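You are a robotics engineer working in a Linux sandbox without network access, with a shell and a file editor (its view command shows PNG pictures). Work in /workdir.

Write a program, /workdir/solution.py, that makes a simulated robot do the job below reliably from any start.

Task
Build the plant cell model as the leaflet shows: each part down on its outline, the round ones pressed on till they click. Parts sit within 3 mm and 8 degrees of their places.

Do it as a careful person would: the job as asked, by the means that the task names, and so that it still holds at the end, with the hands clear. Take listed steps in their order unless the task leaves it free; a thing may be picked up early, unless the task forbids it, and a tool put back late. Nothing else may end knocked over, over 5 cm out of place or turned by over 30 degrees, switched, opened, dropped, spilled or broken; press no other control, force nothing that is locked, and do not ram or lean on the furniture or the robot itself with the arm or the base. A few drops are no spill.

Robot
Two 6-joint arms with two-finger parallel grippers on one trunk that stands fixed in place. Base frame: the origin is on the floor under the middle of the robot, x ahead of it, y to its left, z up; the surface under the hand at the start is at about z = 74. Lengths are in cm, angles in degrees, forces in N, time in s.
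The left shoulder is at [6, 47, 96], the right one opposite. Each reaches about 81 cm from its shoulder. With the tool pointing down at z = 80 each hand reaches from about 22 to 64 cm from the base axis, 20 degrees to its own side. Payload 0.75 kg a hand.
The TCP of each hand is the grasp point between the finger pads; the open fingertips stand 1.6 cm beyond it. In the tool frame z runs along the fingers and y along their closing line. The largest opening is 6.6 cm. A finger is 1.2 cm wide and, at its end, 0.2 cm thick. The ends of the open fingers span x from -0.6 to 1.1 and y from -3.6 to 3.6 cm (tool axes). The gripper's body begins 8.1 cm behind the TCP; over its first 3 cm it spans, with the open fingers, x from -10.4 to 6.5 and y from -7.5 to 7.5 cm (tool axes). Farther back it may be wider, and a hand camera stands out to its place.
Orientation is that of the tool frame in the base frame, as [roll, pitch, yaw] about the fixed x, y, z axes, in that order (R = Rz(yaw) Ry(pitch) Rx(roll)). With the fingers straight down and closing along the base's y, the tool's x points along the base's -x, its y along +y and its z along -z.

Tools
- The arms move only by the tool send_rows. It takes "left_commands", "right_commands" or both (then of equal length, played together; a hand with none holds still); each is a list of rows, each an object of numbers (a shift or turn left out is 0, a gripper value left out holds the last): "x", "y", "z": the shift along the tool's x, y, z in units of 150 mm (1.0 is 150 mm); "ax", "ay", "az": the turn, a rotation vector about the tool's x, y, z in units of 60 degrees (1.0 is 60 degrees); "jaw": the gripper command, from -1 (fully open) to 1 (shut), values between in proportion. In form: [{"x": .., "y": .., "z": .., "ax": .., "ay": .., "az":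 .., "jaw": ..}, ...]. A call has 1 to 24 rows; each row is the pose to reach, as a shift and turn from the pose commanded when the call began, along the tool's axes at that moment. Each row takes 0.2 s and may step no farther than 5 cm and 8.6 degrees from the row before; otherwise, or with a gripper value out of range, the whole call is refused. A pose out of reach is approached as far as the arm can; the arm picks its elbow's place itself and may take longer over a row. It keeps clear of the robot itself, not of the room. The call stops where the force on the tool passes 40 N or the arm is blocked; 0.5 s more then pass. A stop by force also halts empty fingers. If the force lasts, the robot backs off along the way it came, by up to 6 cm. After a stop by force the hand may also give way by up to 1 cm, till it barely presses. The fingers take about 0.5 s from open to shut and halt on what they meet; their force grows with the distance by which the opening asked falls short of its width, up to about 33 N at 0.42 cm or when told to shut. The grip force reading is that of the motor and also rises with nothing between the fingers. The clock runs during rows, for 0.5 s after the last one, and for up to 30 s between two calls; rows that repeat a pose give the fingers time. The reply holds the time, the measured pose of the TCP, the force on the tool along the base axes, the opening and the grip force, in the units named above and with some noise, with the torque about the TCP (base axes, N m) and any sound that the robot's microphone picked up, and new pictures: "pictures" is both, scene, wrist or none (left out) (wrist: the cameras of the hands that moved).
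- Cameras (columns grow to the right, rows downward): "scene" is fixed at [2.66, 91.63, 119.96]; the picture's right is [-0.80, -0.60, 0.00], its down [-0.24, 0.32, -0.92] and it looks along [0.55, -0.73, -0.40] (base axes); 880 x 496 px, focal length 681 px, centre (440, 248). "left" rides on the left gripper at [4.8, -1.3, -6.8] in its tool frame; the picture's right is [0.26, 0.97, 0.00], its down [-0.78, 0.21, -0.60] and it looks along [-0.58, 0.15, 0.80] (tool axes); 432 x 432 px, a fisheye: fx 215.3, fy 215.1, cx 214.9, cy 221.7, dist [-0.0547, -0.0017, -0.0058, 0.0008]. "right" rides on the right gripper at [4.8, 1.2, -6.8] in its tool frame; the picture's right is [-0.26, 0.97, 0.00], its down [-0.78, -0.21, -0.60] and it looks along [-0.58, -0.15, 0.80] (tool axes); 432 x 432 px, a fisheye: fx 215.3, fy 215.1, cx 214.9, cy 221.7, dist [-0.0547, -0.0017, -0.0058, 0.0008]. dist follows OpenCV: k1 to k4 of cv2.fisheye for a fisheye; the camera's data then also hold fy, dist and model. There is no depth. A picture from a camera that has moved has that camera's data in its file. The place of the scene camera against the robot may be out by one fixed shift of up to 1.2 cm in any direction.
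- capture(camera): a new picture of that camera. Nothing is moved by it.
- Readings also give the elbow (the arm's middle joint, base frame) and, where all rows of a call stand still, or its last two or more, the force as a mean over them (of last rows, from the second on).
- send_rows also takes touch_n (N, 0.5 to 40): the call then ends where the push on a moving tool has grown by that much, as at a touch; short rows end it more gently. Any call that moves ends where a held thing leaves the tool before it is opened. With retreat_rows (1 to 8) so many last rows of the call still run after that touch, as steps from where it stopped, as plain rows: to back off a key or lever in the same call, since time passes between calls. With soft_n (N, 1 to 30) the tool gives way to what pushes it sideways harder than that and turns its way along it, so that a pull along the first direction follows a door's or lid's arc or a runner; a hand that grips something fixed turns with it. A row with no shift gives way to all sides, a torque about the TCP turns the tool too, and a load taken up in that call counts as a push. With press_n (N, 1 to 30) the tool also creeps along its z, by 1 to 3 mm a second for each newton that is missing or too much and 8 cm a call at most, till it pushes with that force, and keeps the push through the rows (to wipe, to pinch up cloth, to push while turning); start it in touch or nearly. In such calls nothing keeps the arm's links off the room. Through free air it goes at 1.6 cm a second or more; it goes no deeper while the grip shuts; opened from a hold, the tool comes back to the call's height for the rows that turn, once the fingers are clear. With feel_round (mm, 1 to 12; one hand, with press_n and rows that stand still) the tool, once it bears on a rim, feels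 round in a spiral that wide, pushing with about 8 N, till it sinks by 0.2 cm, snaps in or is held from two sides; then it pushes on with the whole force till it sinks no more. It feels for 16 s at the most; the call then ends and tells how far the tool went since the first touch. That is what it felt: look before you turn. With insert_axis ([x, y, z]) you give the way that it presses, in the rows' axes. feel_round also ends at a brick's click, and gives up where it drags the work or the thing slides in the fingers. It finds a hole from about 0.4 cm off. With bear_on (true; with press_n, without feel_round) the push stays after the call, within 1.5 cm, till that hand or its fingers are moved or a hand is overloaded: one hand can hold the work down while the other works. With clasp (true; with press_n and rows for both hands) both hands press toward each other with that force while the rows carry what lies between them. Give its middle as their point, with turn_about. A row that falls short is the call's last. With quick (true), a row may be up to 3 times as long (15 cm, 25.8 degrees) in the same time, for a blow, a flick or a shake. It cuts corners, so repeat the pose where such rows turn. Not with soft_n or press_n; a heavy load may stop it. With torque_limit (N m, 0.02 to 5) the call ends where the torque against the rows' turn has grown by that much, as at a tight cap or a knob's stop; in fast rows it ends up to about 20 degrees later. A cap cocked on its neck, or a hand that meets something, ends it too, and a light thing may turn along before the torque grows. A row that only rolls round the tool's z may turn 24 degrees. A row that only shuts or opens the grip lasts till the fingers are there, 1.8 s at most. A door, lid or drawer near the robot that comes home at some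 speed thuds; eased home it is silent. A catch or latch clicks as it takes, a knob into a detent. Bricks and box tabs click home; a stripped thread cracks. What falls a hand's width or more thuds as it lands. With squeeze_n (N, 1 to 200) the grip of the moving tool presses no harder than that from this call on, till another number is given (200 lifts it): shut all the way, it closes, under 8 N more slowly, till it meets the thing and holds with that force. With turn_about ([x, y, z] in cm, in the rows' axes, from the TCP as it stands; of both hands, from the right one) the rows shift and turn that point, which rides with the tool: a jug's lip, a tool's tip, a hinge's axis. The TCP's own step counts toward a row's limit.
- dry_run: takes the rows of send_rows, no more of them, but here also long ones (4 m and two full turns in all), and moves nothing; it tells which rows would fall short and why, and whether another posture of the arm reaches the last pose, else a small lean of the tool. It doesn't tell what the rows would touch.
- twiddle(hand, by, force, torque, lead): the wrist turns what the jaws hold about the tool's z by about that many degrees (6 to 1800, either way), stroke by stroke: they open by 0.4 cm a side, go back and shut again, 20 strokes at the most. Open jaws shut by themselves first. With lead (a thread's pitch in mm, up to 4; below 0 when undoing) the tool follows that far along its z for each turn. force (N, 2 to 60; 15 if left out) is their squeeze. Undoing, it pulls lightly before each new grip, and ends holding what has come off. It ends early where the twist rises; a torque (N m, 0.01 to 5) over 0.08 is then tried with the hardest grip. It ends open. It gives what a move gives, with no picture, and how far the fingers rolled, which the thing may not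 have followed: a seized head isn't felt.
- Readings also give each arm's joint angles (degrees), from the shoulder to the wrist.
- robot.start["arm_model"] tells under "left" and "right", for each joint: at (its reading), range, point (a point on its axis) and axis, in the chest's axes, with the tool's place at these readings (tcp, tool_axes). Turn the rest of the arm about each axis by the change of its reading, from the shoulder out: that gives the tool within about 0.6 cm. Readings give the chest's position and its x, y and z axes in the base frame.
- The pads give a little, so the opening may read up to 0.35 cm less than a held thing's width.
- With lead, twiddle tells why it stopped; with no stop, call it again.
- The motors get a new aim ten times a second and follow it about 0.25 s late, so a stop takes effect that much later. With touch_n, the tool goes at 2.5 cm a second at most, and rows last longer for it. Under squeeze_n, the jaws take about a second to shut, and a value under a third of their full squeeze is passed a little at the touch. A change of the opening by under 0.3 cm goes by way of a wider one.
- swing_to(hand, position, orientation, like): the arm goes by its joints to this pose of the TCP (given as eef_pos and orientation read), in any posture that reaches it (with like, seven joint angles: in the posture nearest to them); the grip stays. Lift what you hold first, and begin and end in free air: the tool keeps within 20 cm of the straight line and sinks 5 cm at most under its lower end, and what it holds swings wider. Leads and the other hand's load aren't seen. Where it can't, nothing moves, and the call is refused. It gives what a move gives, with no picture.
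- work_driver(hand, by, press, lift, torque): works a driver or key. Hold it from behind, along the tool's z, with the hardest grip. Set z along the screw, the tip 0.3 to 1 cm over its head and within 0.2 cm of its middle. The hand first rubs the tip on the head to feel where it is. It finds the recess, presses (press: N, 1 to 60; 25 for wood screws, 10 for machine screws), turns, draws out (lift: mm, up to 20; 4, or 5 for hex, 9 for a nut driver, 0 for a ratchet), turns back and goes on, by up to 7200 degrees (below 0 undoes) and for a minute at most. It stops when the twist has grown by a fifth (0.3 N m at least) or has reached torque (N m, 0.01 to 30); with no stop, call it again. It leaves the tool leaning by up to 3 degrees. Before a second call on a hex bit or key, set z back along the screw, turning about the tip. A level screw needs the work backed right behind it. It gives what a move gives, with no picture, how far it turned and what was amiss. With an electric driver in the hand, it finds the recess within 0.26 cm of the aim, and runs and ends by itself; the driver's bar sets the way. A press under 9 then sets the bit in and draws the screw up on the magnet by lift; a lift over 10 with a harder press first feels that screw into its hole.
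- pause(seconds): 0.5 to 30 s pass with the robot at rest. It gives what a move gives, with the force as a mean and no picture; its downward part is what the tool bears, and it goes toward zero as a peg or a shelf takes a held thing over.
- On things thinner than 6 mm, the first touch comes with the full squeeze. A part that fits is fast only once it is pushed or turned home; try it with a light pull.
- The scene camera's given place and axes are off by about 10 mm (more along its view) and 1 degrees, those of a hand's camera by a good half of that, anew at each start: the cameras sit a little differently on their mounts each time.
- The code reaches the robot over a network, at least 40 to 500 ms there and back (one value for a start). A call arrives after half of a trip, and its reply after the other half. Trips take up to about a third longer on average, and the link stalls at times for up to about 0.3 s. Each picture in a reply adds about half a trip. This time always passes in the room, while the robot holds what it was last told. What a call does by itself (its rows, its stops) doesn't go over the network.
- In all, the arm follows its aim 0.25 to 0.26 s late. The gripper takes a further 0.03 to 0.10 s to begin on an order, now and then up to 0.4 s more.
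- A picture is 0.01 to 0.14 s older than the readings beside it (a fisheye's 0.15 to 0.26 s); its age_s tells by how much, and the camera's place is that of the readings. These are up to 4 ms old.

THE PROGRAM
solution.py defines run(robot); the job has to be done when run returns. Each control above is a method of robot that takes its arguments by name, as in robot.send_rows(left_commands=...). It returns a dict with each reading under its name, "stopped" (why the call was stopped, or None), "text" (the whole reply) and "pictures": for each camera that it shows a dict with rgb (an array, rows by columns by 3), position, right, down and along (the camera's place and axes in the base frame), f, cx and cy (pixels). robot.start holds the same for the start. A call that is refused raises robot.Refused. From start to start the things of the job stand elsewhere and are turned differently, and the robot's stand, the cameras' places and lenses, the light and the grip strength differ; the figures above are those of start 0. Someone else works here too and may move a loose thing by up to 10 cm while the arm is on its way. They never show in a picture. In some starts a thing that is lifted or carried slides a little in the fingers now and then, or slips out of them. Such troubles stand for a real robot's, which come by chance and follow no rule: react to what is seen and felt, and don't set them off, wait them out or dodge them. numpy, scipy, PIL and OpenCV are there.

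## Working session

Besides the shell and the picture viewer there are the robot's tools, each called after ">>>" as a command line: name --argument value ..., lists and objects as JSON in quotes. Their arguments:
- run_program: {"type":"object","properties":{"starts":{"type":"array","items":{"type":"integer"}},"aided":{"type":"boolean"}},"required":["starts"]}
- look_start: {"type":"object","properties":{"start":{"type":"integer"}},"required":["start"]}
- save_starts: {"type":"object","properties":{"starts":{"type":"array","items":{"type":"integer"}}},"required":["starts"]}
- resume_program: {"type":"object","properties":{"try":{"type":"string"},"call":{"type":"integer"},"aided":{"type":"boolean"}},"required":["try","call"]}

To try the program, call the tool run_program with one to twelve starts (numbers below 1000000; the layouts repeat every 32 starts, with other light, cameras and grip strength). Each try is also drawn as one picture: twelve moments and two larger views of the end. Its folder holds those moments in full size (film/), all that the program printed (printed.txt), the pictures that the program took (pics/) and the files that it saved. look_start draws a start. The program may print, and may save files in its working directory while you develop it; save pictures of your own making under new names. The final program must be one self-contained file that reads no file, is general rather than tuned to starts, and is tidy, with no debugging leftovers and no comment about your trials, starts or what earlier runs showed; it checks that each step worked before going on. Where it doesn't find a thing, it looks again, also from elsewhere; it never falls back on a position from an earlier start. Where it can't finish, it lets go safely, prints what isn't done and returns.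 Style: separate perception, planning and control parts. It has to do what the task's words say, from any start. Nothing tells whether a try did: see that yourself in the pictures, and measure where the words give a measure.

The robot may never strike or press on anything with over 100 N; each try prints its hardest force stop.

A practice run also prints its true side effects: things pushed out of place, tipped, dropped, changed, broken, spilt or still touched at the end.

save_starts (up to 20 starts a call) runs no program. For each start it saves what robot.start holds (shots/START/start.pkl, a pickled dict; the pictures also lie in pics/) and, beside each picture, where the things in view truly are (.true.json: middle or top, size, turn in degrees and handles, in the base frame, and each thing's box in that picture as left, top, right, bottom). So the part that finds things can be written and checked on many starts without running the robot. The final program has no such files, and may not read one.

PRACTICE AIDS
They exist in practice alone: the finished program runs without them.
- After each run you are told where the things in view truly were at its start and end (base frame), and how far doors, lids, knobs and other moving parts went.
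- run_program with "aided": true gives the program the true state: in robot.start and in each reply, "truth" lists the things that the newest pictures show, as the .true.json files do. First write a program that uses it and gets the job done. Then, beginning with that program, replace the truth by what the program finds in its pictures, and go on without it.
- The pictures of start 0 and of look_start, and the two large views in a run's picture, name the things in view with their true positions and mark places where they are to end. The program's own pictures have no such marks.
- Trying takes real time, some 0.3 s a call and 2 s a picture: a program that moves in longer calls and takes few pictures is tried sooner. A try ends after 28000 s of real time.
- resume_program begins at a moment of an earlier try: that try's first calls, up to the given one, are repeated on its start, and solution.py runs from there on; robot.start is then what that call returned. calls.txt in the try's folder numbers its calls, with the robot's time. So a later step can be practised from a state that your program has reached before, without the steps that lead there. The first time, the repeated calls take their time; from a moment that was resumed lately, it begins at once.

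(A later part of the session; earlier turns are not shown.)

View /workdir/v/a.png

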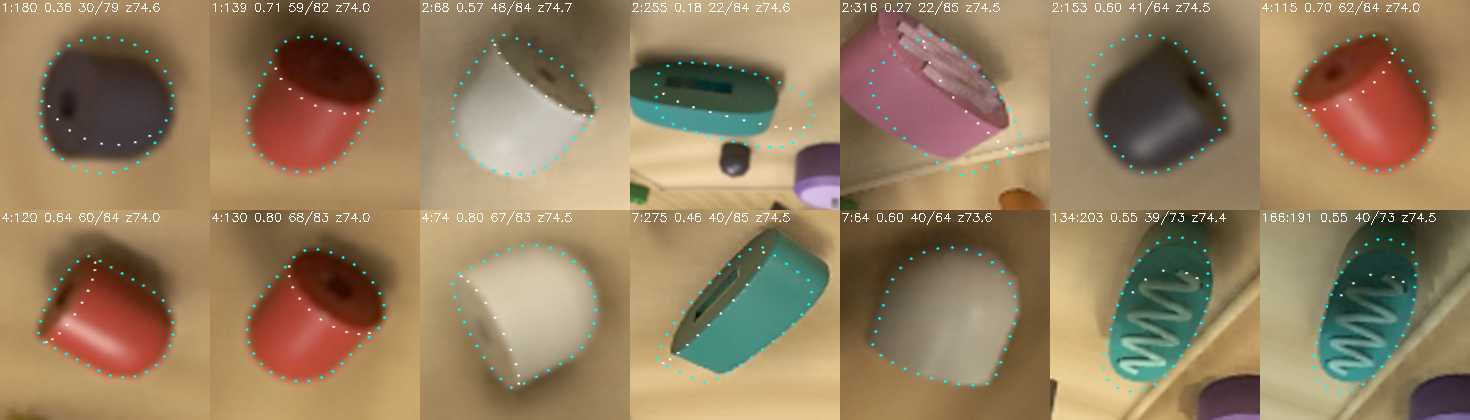

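```bash
cd /workdir; wc -l src/*.py; cat mk.sh
```

```text
    20 src/00_head.py
   130 src/10_kit.py
   137 src/20_geom.py
   231 src/30_view.py
   136 src/32_base.py
   128 src/34_part.py
   221 src/36_find.py
    76 src/38_terrain.py
    89 src/40_bench.py
   141 src/50_kin.py
   382 src/60_plan.py
   219 src/70_arm.py
   194 src/80_skills.py
   308 src/85_handling.py
   131 src/90_main.py
  2543 total
#!/bin/bash
cd /workdir; for f in src/*.py; do python3 -c "import sys;print(open('$f').read().strip()+'\n\n')"; done | python3 -c "import sys;print(sys.stdin.read().strip())" > final.py
if [ "$1" = final ]; then cp final.py solution.py; else cat final.py dev/trace.py $1 > solution.py; fi
python3 -c "exec(open('solution.py').read())" && wc -l solution.py
```

```bash
cd /workdir; cat src/00_head.py src/10_kit.py src/34_part.py
```

```text
"""Builds the plant cell model in the leaflet's order, by sight of the two hand cameras.

The arms are first calibrated on the cell base and the table is mapped. The base is drawn nearer if its slots are hard
to reach. Each part is then taken, lined up over its outline, lowered onto its rib or pressed onto its peg, and checked.

Lengths are in cm, angles in degrees, forces in N. Poses are 4 x 4 matrices, in the robot's base frame unless said
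otherwise; "the base" is the cell base, and a part's frame lies in its foot.
"""
import itertools
from copy import copy
from dataclasses import dataclass, field, replace
from functools import cached_property

import cv2
import numpy as np
from scipy.ndimage import gaussian_filter1d
from scipy.optimize import linear_sum_assignment
from scipy.spatial.transform import Rotation


# ======================================================================
# The kit, as the leaflet shows it
# ======================================================================

@dataclass(frozen=True)
class Kind:
    """A kind of part, with the height of its dome or the border and step of the plate on its top.

    Ink is the colour of its printed outline. Its tint (redness and blueness against wood) runs from deep to pale with
    the glare on it; bloom is how much wider it looks in pictures than it is. It can topple over by some angles; it
    then has another form, which is described like a kind.
    """
    name: str
    length: float
    width: float
    height: float
    ink: tuple
    deep: tuple
    pale: tuple
    brightness: tuple = (-1.6, 1.0)
    dome: float = 0.0
    plate: tuple = ()
    bloom: float = 0.997
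    topples: tuple = (90, 180)
    tipped: int = 0
    upright: object = None

    @property
    def kind(self):
        return self.upright or self

    @property
    def forms(self):
        """The ways in which such a part can rest: upright, or tipped over toward x with its length along y."""
        return [self] + [replace(self, length=self.width if angle == 180 else self.height, width=self.length,
                                 height=self.height if angle == 180 else self.width, tipped=angle, upright=self)
                         for angle in self.topples]

    @property
    def stance(self):
        """The pose of the part's foot in this form's frame, which lies on the ground under its middle."""
        axes = turn((0, self.tipped, 0)) @ level_axes(90 * bool(self.tipped))
        return frame((0, 0, self.height / 2) - axes[:, 2] * self.kind.height / 2, axes)

    @property
    def period(self):
        """The turn about the vertical after which it counts as the same again."""
        return 360 if self.tipped else 180

    @property
    def round(self):
        return self.length == self.width

    @property
    def tint(self):
        return np.r_[np.add(self.deep, self.pale) / 2, 0.12 * sum(self.brightness) * (self.dome > 0)]

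    @property
    def grip_heights(self):
        """How far above the part's foot the fingertips may stay, each with its cost; the usual one comes first."""
        if self.dome:
            return (0.38, 0), (0.58, 1.0)
        return ((0.8, 0), (1.35, 0.7)) if self.plate else ((0.62, 0), (1.2, 4.0))

    @property
    def grip_height(self):
        return self.grip_heights[0][0]

    @property
    def power(self):
        """The exponent of the superellipse that is its outline."""
        return 2.0 if self.round else 2.55


STARCH = Kind("starch grain", 2.2, 2.2, 2.04, dome=1.05, bloom=1.012, topples=(90, 115),
              ink=(225, 222, 195), deep=(-0.1, 0.15), pale=(-0.17, 0.28), brightness=(-0.4, 1.0))
VESICLE = Kind("vesicle", 1.6, 1.6, 1.84, dome=0.73, bloom=0.99, topples=(90,),
               ink=(175, 55, 40), deep=(0.82, 0.12), pale=(0.64, -0.06))
YELLOW = Kind("yellow reticulum", 4.4, 1.9, 1.73, ink=(220, 185, 55), deep=(0.06, -1.1), pale=(-0.02, -0.28))
TEAL = Kind("teal reticulum", 5.7, 2.2, 1.79, ink=(45, 120, 110), deep=(-0.85, 0.26), pale=(-0.52, 0.27))
GOLGI = Kind("golgi body", 4.7, 2.7, 1.8, ink=(210, 115, 130), deep=(0.33, 0.43), pale=(0.13, 0.44))
MITO = Kind("mitochondrion", 3.3, 1.7, 1.72, ink=(215, 125, 45), deep=(0.42, -0.62), pale=(0.07, 0.04))
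CHLORO = Kind("chloroplast", 4.0, 2.1, 1.72, ink=(70, 135, 50), deep=(-0.8, -0.45), pale=(-0.48, 0.04))
NUCLEUS = Kind("nucleus", 5.0, 5.0, 2.2, plate=(0.47, 0.3), topples=(),
               ink=(110, 65, 125), deep=(0.12, 0.75), pale=(-0.04, 0.57))
NUCLEOLUS = Kind("nucleolus", 1.8, 1.8, 1.76, dome=0.82, bloom=0.975, topples=(90, 115),
                 ink=(30, 25, 35), deep=(0.02, 0.16), pale=(-0.05, 0.37), brightness=(-2.5, -0.6))
VACUOLE = Kind("vacuole", 9.6, 5.2, 2.57, plate=(0.46, 0.15), topples=(),
               ink=(85, 140, 180), deep=(-0.62, 0.56), pale=(-0.42, 0.45))
KINDS = (STARCH, VESICLE, YELLOW, TEAL, GOLGI, MITO, CHLORO, NUCLEUS, NUCLEOLUS, VACUOLE)


@dataclass(frozen=True)
class Slot:
    """A part's place in the frame of the cell base's floor."""
    step: int
    kind: Kind
    x: float
    y: float
    yaw: float = 0.0
    z: float = 0.0

    @property
    def pose(self):
        return level_frame(self.x, self.y, self.z, self.yaw)


SLOTS = (
    Slot(2, STARCH, -3.6, 3.6), Slot(2, VESICLE, -3.4, -4.2), Slot(2, VESICLE, 11.0, -5.5),
    Slot(3, YELLOW, -6.6, -7.7), Slot(3, TEAL, -8.8, -3.6, -8),
    Slot(4, GOLGI, 0.8, -6.6, 10),
    Slot(5, MITO, -10.0, 7.2, 30), Slot(5, MITO, 1.8, 6.4, 20), Slot(5, MITO, 7.2, -6.8, -12),
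    Slot(6, CHLORO, -4.2, 7.5, 8), Slot(6, CHLORO, 7.8, 6.6, -15), Slot(6, CHLORO, 11.3, 0.0, 90),
    Slot(7, NUCLEUS, -8.6, 1.8),
    Slot(8, NUCLEOLUS, -8.6, 1.8, z=NUCLEUS.height),
    Slot(9, VACUOLE, 3.2, 0.0),
)

BASE_HALF = (15.0, 11.0)
BASE_CORNER = 3.05
RIM_WIDTH = 0.91
RIM_HEIGHT = 0.59
FLOOR_HEIGHT = 2.0
FLOOR_COLOUR = np.array([212.0, 210.0, 145.0])
TABLE_Z = 74.0
FLOOR_Z = TABLE_Z + FLOOR_HEIGHT
WIDEST_GAP = 6.6
GRIP_POINT = np.array([0.3, 0.0, 1.0])


# ======================================================================
# Perception: the parts
# ======================================================================

class Shape:
    """A form's convex body, resting on the plane z = 0, and its outline in pictures."""

    RING = 48
    BEVEL = (0.12, 0.12)

    def __init__(self, form):
        kind = self.kind = form.kind
        a, b, top = kind.bloom * kind.length / 2, kind.bloom * kind.width / 2, kind.height
        if kind.dome:
            slope = np.radians(np.arange(0, 90, 9))
            levels = [(0, 0), *zip(a * (1 - np.cos(slope)), top - kind.dome * (1 - np.sin(slope)))]
        else:
            border, step = kind.plate or self.BEVEL
            levels = [(0, 0), (0, top - step), (border, top)]
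        ovals = [oval(a - inset, b - inset, kind.power, self.RING) for inset, _ in levels]
        rings = [carry(form.stance, ring + (0, 0, z)) for (ring, _), (_, z) in zip(ovals, levels)]
        tangents, axis = [along @ form.stance[:3, :3].T for _, along in ovals], form.stance[:3, 2]
        faces = 1 if kind.dome else 2
        self.cloud, self.plate, self.plate_tangents = np.vstack(rings), rings[-1][::2], tangents[-1][::2]
        self.brim, self.brim_tangents = np.vstack(rings[:faces]), np.vstack(tangents[:faces])
        self.face_normals = np.repeat([-axis, axis][:faces], self.RING, 0)
        self.wall = np.tile((rings[0] + rings[1]) / 2, (faces, 1))
        self.wall_normals = np.cross(self.brim_tangents, axis)
        sole = lattice(1.0, 0.1, np.diag([a - 0.25, b - 0.2, 0])[:2])
        sole = sole[np.hypot(sole[:, 0] / (a - 0.25), sole[:, 1] / (b - 0.2)) < 1]
        self.sole = carry(form.stance, sole)
        self.socket = (abs(sole[:, 0]) < (0.25 if kind.dome else 0.41 * a)) & (abs(sole[:, 1]) < 0.26)

    def outline(self, pose, count=64):
        """Points and tangents of the silhouette, for a pose in the camera."""
        seen = carry(pose, self.cloud)
        ahead = unit(seen.mean(0))
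        across = unit(np.cross(ahead, (0, 1, 0.01)))
        flat = np.c_[seen @ across, seen @ np.cross(ahead, across)] / np.maximum(seen @ ahead, 0.1)[:, None]
        hull = cv2.convexHull(flat.astype(np.float32), returnPoints=False)[:, 0]
        hull = np.r_[hull, hull[0]]
        along = np.r_[0, np.cumsum(np.linalg.norm(np.diff(flat[hull], axis=0), axis=1))]
        marks = np.linspace(0, along[-1], count, endpoint=False)
        points = np.stack([np.interp(marks, along, column) for column in self.cloud[hull].T], 1)
        return points, unit(np.roll(points, -1, 0) - np.roll(points, 1, 0))

    def crease(self, pose):
        """Which points on the brims of the flat foot and top lie inside the silhouette."""
        sight = unit(inverse(pose)[:3, 3] - self.brim)
        return np.minimum((sight * self.wall_normals).sum(1), (sight * self.face_normals).sum(1)) > 0.2

    def edges(self, pose, count=64):
        """The silhouette, the crease, and the edge of the pale plate that some parts have on top."""
        crease, plate = self.crease(pose), (unit(inverse(pose)[:3, 3] - self.plate)[:, 2] > 0.3) & bool(self.kind.plate)
        pieces = (self.outline(pose, count), (self.brim[crease], self.brim_tangents[crease]),
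                  (self.plate[plate], self.plate_tangents[plate]))
        return [np.vstack(column) for column in zip(*pieces)]

    def measure(self, view, pose, reach, above=-1.0):
        """The visible edges above a height on the part, sought within a reach in pixels."""
        points, tangents = self.edges(pose)
        pixels, normals = edge_normals(view.lens, pose, points, tangents)
        use = view.is_clear(pixels) | (view.lens.in_field(pixels) & view.before_fingers(pixels, carry(pose, points)))
        use &= points[:, 2] > above
        points, pixels, normals = points[use], pixels[use], normals[use]
        if not use.any():
            return Edges(points, normals, pixels, np.zeros(0))
        offsets = np.arange(-reach - 3, reach + 3.1, 0.5)
        steepness = np.linalg.norm(gaussian_filter1d(profiles(view.rgb, pixels, normals, offsets), 1.5, 1, 1), axis=2)
        match = view.edginess(pixels + offsets[:, None, None] * normals, normals).T
        merit = np.sqrt(steepness) * np.maximum(match, 0) * np.exp(-0.3 * np.square(offsets / reach))
        index = merit[:, 6:-6].argmax(1) + 6
        found = pixels + (offsets[0] + 0.5 * peak_near(steepness, index))[:, None] * normals
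        return Edges(points, normals, found, np.clip(match[np.arange(len(index)), index], 0, 1) ** 2)

    def search(self, view, poses, shifts, above=-1.0):
        """Of all the poses in the camera, each with all the shifts, the one whose edges and colour match best."""
        colouring = view.colouring(self.kind)
        best, best_score = poses[0], -np.inf
        for pose in poses:
            points, tangents = self.edges(pose, 36)
            weights = np.where(points[:, 2] > 0.5, 1.0, 0.5 * (points[:, 2] > above))
            pixels = view.lens.pixels(carry(pose, points) + shifts[:, None])
            match = view.edginess(pixels, edge_normals(view.lens, pose, points, tangents)[1])
            ring = pixels[:, :36]
            spokes = ring - ring.mean(1, keepdims=True)
            filling = sample(colouring, ring - 0.25 * spokes) - sample(colouring, ring + 0.25 * spokes)
            clear = view.is_clear(pixels)
            scores = np.where(clear, match, 0.3) @ weights / weights.sum() + 0.5 * (filling * clear[:, :36]).mean(1)
            wall = self.wall[self.crease(pose)][::2]
            if len(wall):
                wall = view.lens.pixels(carry(pose, wall) + shifts[:, None])
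                scores += 0.4 * np.where(view.is_clear(wall), sample(colouring, wall) - 0.7, 0).mean(1)
            if scores.max() > best_score:
                best, best_score = shifted(pose, shifts[scores.argmax()]), scores.max()
        return best, best_score

    def fit(self, view, guess, spread, above=-1.0):
        """Refines a pose in the camera that is good to a few pixels, held to the guess within a spread."""
        pose = guess
        for reach in (3.5, 2.5, 1.5, 1.5):
            edges = self.measure(view, pose, reach, above)
            pose, hits = fit_edges(view.lens, pose, edges, reach / 2.2, guess, spread)
        clear = view.is_clear(edges.found)
        return Fit(pose, int((hits & clear).sum()), max(clear.sum(), 20))

    def socket_support(self, view, pose):
        """From -1 to 1: whether a foot that faces the camera shows its dark socket."""
        facing = unit(inverse(pose)[:3, 3] - self.sole.mean(0)) @ self.face_normals[0]
        pixels = view.lens.pixels(carry(pose, self.sole))
        if facing < 0.35 or not view.is_clear(pixels).all():
            return 0.0
        shade = sample(view.log, pixels[None])[0].mean(1)
        slopes = np.c_[pixels, np.ones(len(pixels))]
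        shade -= slopes @ np.linalg.lstsq(slopes, shade, rcond=None)[0]
        return -np.corrcoef(shade, self.socket)[0, 1], facing

    def tints(self, view, pose):
        """The tints at points spread within the silhouette."""
        pixels = view.lens.pixels(carry(pose, self.outline(pose, 24)[0]))
        middle = pixels.mean(0)
        within = middle + (pixels - middle) * np.array([0.25, 0.5, 0.65, 0.8])[:, None, None]
        return sample(view.tint, within)[view.is_clear(within)]


SHAPES = {form: Shape(form) for kind in KINDS for form in kind.forms}
```

```bash
cd /workdir; cat src/36_find.py src/40_bench.py
```

```text
@dataclass(eq=False)
class Part:
    """A loose part, with the form in which it rests, that form's pose in the room, and how sure that sighting is."""
    form: Kind
    pose: np.ndarray
    sureness: float = 1.0
    failed_grips: list = field(default_factory=list)

    @property
    def kind(self):
        return self.form.kind

    @property
    def middle(self):
        return carry(self.pose, (0, 0, self.form.height / 2))

    @property
    def body(self):
        return carry(self.pose, SHAPES[self.form].cloud)

    def among(self, parts, reach):
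        """The last of some parts that is of this one's kind and within reach of it, or None."""
        near = [part for part in parts if part.kind == self.kind and apart(part.pose, self.pose) < reach]
        return near[-1] if near else None

    def bears(self, point):
        """Whether something at that point would stand on the part's plate."""
        x, y, _ = carry(inverse(self.pose), point)
        return bool(self.kind.plate) and np.hypot(x / self.kind.length, y / self.kind.width) < 0.45

    def move_to(self, pose):
        """Takes a newly seen pose, the way round that is nearest to the old one."""
        twist_round = wrap(yaw_of(inverse(self.pose) @ pose))
        back = twist_round if self.form.round else twist_round - wrap(twist_round, self.form.period)
        self.pose = pose @ frame(axes=level_axes(-back))
        if lean_of(self.pose) < 3:
            self.pose = levelled(self.pose, self.pose[2, 3])

    def footprint(self, margin=0.0):
        """Points whose convex hull, seen from above, is the part grown by a margin."""
        body = self.body
        return body + margin * unit((body - self.middle) * (1, 1, 0))


def come_to_rest(form, pose, ground):
    """A part let go at a pose; it settles in the nearest of its forms."""
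    foot = pose @ form.stance
    form = min(form.kind.forms, key=lambda other: abs(other.tipped - lean_of(foot)))
    pose = foot @ inverse(form.stance)
    return Part(form, levelled(pose, ground(pose[:3, 3])))


def tint_miss(kind, tints):
    """How far tints are from those that a kind of part shows."""
    span = np.subtract(kind.deep, kind.pale)
    rest = tints[..., :2] - kind.pale
    rest = rest - np.clip(rest @ span / (span @ span), 0, 1)[..., None] * span
    shade = tints[..., 2] - np.clip(tints[..., 2], *kind.brightness)
    return np.sqrt(np.square(rest).sum(-1) + np.square(0.4 * shade)) / max(np.linalg.norm(kind.tint[:2]) / 0.4, 1)


def is_wood(tints):
    """Wood keeps its hue in shade and glare, which only deepen or pale it."""
    paleness = tints[..., 1]
    return ((abs(tints[..., 0] + 0.4 * paleness) < 0.085) & (paleness > -0.25) & (paleness < 0.17)
            & (tints[..., 2] > -1.0))


def is_floor(tints):
    return (np.linalg.norm(tints[..., :2] - View.FLOOR_TINT[:2], axis=-1) < 0.13) & (tints[..., 2] > -1.0)


class PartFinder:
    """Finds the loose parts in one view: spots of their colour first, then their outline round each spot."""

    SCALE = 3.0
    BEAM_EDGE = 19.0

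    def __init__(self, view, ground):
        self.view, self.base, self.ground = view, view.base, ground
        eye = view.pose[:3, 3]
        self.grid = level_grid(eye, max(1.45 * (eye[2] - TABLE_Z), 20), TABLE_Z + 1.5, self.SCALE)
        on_base = off_base(self.base, self.grid) < 0
        self.grid[on_base, 2] += FLOOR_HEIGHT
        self.tint, self.seen = view.from_above(view.tint, self.grid)
        self.seen &= self.grid[..., 0] > self.BEAM_EDGE

    def _blurred(self, radius):
        weight = self.seen.astype(np.float32)
        total, count = (cv2.GaussianBlur(image, (0, 0), radius * self.SCALE)
                        for image in (self.tint * weight[..., None], weight))
        return total / np.maximum(count, 1e-3)[..., None]

    def spots(self, kind, most=8):
        inner, outer = self._blurred(0.22 * kind.width), self._blurred(0.7 * kind.width + 0.5)
        contrast = ((inner - outer) @ unit(kind.tint) * (tint_miss(kind, inner) < 0.17) * self.seen).astype(np.float32)
        size = 2 * int(kind.length * self.SCALE / 2) + 1
        peaks = contrast >= np.maximum(cv2.dilate(contrast, np.ones((size, size))), 0.12 * np.linalg.norm(kind.tint))
        return self.grid[peaks][np.argsort(-contrast[peaks])[:most]]

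    def _surround(self, view, shape, pose):
        """The share of bare ground round an outline."""
        pixels = view.lens.pixels(carry(pose, shape.outline(pose, 24)[0]))
        per_cm = view.lens.focal[0] / np.linalg.norm(pose[:3, 3])
        ring = pixels + unit(pixels - pixels.mean(0)) * per_cm * np.array([0.6, 1.0])[:, None, None]
        tints = sample(view.tint, ring)[view.is_clear(ring)]
        near_base = off_base(self.base, (view.pose @ pose)[:3, 3]) < 1
        return (is_wood(tints) | (is_floor(tints) & near_base)).sum() / max(len(tints), 12)

    def _sighting(self, form, spot, yaws):
        """The part in that form that fits round a spot, or None."""
        view, shape, kind = self.view.toward(spot), SHAPES[form], form.kind
        foot = np.r_[(spot + 0.7 * unit(spot - view.pose[:3, 3]))[:2], self.ground(spot)]
        poses = inverse(view.pose) @ frame(foot, level_axes(yaws[:1] if form.round else yaws))
        step = max(0.17, 2 * np.linalg.norm(poses[0, :3, 3]) / view.lens.focal[0])
        rough, score = shape.search(view, poses, lattice(1.3 + 0.1 * kind.length, step, view.pose[:2, :3]))
        if score < 0.3:
            return None
        fit = shape.fit(view, rough, (0.6, 0.6, 0.35, 0.3, 0.3, 8))
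        tints = shape.tints(view, fit.pose)
        if len(tints) < 40:
            return None
        misses = {other: tint_miss(other, tints.mean(0)) for other in KINDS}
        colour = np.exp(-np.square(misses[kind] / 0.15)) * (misses[kind] < min(misses.values()) + 0.04)
        near = np.interp(np.linalg.norm(fit.pose[:3, 3]), (14, 17), (0.85, 0))
        alone = np.interp(self._surround(view, shape, fit.pose), (0.3, 0.75), (near, 1))
        return Part(form, view.pose @ fit.pose, fit.support * colour * alone)

    def examine(self, kind, spot):
        return self._sighting(kind, spot, np.arange(0, 180, 12))

    def find(self, kinds, expected):
        """The parts of some kinds that the view shows, also looked for where some are expected."""
        spots = [(kind, spot) for kind in kinds for spot in self.spots(kind)]
        spots += [(part.kind, part.middle) for part in expected
                  if all(kind != part.kind or np.linalg.norm((spot - part.middle)[:2]) > 1 for kind, spot in spots)]
        parts = [self.examine(kind, spot) for kind, spot in spots]
        return distinct([part for part in parts if part and part.sureness >= 0.3])


def shows(view, part):
    """Whether a part would be in plain sight."""
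    near = apart(part.pose, view.pose) < 1.2 * (view.pose[2, 3] - TABLE_Z)
    return near and view.toward(part.middle).is_clear(view.pixels(part.body[::8])).mean() > 0.85


def distinct(parts):
    """The surest of the sightings at each place."""
    kept = []
    for part in sorted(parts, key=lambda part: -part.sureness):
        if all(np.linalg.norm((part.middle - other.middle)[:2]) > 0.5 * (part.kind.width + other.kind.width)
               for other in kept):
            kept.append(part)
    return kept


def slid_in_sight(pose, camera, height):
    """A pose moved to another height along the line in which a camera sees it."""
    sight = raised(pose, 1)[:3, 3] - camera[:3, 3]
    return shifted(pose, sight * (height - pose[2, 3]) / sight[2])


def drawn_to_height(pose, camera, height):
    """A sighting moved part of the way to a height, along the line of sight, in which it is least sure."""
    sight = unit(raised(pose, 1)[:3, 3] - camera[:3, 3])
    return shifted(pose, sight * sight[2] * np.clip(height - pose[2, 3], -0.35, 0.35) / (sight[2] ** 2 + 0.6))


def standing_level(seen, mapped):
    """The likeliest level for a part to stand on, from its height as seen and the map's."""
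    levels = np.array([TABLE_Z, TABLE_Z + Terrain.TRAY_FLOOR, max(mapped, TABLE_Z + Terrain.TRAY_FLOOR)])
    return levels[abs(levels - 0.6 * seen - 0.4 * mapped).argmin()]


def refit_standing(view, form, guess, ground, reach, yaws=(0,)):
    """The pose in the room, and the support, of a part that rests within reach of a guess, at about a height."""
    view, shape, into_camera = view.toward(guess[:3, 3]), SHAPES[form], inverse(view.pose)
    shifts, results = lattice(reach, 0.12, guess[:3, :2].T @ view.pose[:3, :3]), []
    for rise in (-0.25, 0, 0.25, 0.5):
        seen = into_camera @ slid_in_sight(guess, view.pose, ground + rise)
        turned = seen @ frame(axes=level_axes((0,) if form.round else yaws))
        for near in (shifts, shifts[np.linalg.norm(shifts, axis=1) < 0.3]):
            rough, score = shape.search(view, turned, near)
            fit = shape.fit(view, rough, (0.4, 0.4, 0.15, 0.3, 0.3, 6))
            pose = view.pose @ fit.pose
            surprise = 0.4 * (pose[2, 3] - ground - 0.1) ** 2 + 0.1 * apart(pose, view.pose @ seen) ** 2
            results.append((fit.support + 0.3 * score - surprise, pose, fit.support))
    return max(results, key=lambda result: result[0])[1:]


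def refit_held(view, kind, held):
    """The pose in the tool, and the support, of a held part that may have slid, swung or turned square in the grip."""
    shape, from_tool, pivot = SHAPES[kind], inverse(view.fingers.mount), frame(GRIP_POINT)
    above, skew = -1.0 if kind.dome else 0.5, 0 if kind.round else wrap(heading_of(inverse(held)), 90)

    def moved(step):
        return pivot @ twist(step) @ inverse(pivot) @ held

    def play(shift, swing, roll):
        steps = np.diag([shift, 0.03 + 0.003 * abs(skew), shift, roll, swing, 0])[:5]
        return np.array([twist_of(inverse(held) @ moved(step)) for step in steps]
                        + [(0, 0, 0, 0, 0, roll + 0.2 + 0.2 * abs(skew))])

    fit = shape.fit(view, from_tool @ held, play(0.07, 0.6, 0.3), above)
    for swings, enough in (((0, -5, 5, -10, 10), 0.76), ((-16, 16, -22, 22, -28, 28, -34, 34), 0.83)):
        if fit.support < 0.75:
            swung = [from_tool @ moved((0, 0, 0, 0, swing, 0)) @ frame(axes=level_axes(yaw))
                     for swing in swings for yaw in np.linspace(0, skew, int(abs(skew) / 4) + 1)]
            rough, _ = shape.search(view, swung, lattice(1.0, 0.1, from_tool[:3, [0, 2]].T), above)
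            slid = shape.fit(view, rough, play(0.2, 2, 1.5), above)
            fit = slid if slid.support > max(fit.support + 0.15, enough) else fit
    return view.fingers.mount @ fit.pose, fit.support


def seat_support(view, kind, seat):
    """From 0 to 1: how plainly a view shows a part right at a pose in the room."""
    shape = SHAPES[kind]
    fit = shape.fit(view, inverse(view.pose) @ seat, (0.05, 0.05, 0.03, 0.2, 0.2, 1), above=0.6)
    tints = shape.tints(view, fit.pose)
    there = is_floor(tints).sum() < 0.5 * len(tints) or kind is STARCH
    return fit.support * (there and apart(view.pose @ fit.pose, seat) < 0.25)
# ======================================================================
# Perception: what is known of the table
# ======================================================================

@dataclass
class Bench:
    """The cell base, the slots that hold their parts, the sightings of loose parts, and those that didn't last."""
    base: np.ndarray
    terrain: Terrain = None
    parts: list = field(default_factory=list)
    placed: list = field(default_factory=list)
    vanished: list = field(default_factory=list)

    @property
    def open_slots(self):
        return [slot for slot in SLOTS if slot not in self.placed]

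    @property
    def round_slots_filled(self):
        return [slot for slot in SLOTS if slot.kind.round and slot in self.placed]

    @property
    def placed_parts(self):
        return [Part(slot.kind, self.base @ slot.pose) for slot in self.placed]

    def ground(self, point):
        """The height at which a part would stand at that point."""
        if off_base(self.base, point) < 0:
            return FLOOR_Z + max((part.kind.height for part in self.placed_parts if part.bears(point)), default=0)
        if self.terrain is None:
            return TABLE_Z + Terrain.TRAY_FLOOR / 2
        return min(self.terrain.at(self.terrain.heights, point), TABLE_Z + Terrain.TRAY_FLOOR)

    def wanted(self, kind):
        return sum(slot.kind == kind for slot in self.open_slots)

    def loose(self, kind):
        """The surest sightings of a kind, as many as the model still needs."""
        sightings = [part for part in self.parts if part.kind == kind]
        return sorted(sightings, key=lambda part: -part.sureness)[:self.wanted(kind)]

    def sure(self, kind):
        return [part for part in self.loose(kind) if part.sureness > 0.5]

    @property
    def loose_parts(self):
        return [part for kind in KINDS for part in self.loose(kind)]

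    def reopen(self, slot):
        """Counts a slot's part as loose again, and returns it."""
        self.placed.remove(slot)
        self.parts.append(Part(slot.kind, self.base @ slot.pose))
        return self.parts[-1]

    def note_fallen(self, part):
        """Books a part that has left a hand; it is likelier to be thereabouts than at any spare sighting."""
        kept = self.loose(part.kind)[:self.wanted(part.kind) - 1]
        for other in self.parts:
            if other.kind == part.kind and other not in kept:
                other.sureness = min(other.sureness, 0.4)
        self.parts.append(replace(part, sureness=0.5))

    def update(self, view, kinds=KINDS, aim=None):
        """Takes in what a view shows of the loose parts, and doubts those that it should show and doesn't."""
        kinds = [kind for kind in kinds if self.wanted(kind)]
        missed = [part for part in self.parts if part is aim or (part.kind in kinds and shows(view, part))]
        for seen in PartFinder(view, self.ground).find(kinds, missed):
            if seen.among(self.placed_parts, 1):
                continue
            part = seen.among(self.parts, 2)
            if not part:
                seen.failed_grips = (seen.among(self.vanished, 2) or seen).failed_grips
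                self.parts.append(seen)
                continue
            if seen.sureness > part.sureness - 0.25 or part in missed:
                part.form = seen.form
                part.move_to(seen.pose)
            part.sureness = min(max(part.sureness, seen.sureness) + 0.15 * min(part.sureness, seen.sureness), 1)
            missed = [other for other in missed if other is not part]
        for part in missed:
            part.sureness *= 0.5
        self.vanished += [part for part in missed if part.sureness < 0.3]
        self.parts = [part for part in distinct(self.parts) if part.sureness >= 0.3]

    def confirm(self, part, view):
        """Whether a view that is aimed at a part shows it about where it was."""
        part.sureness = min(part.sureness, 0.55)
        self.update(view, [part.kind], aim=part)
        return part in self.parts
```

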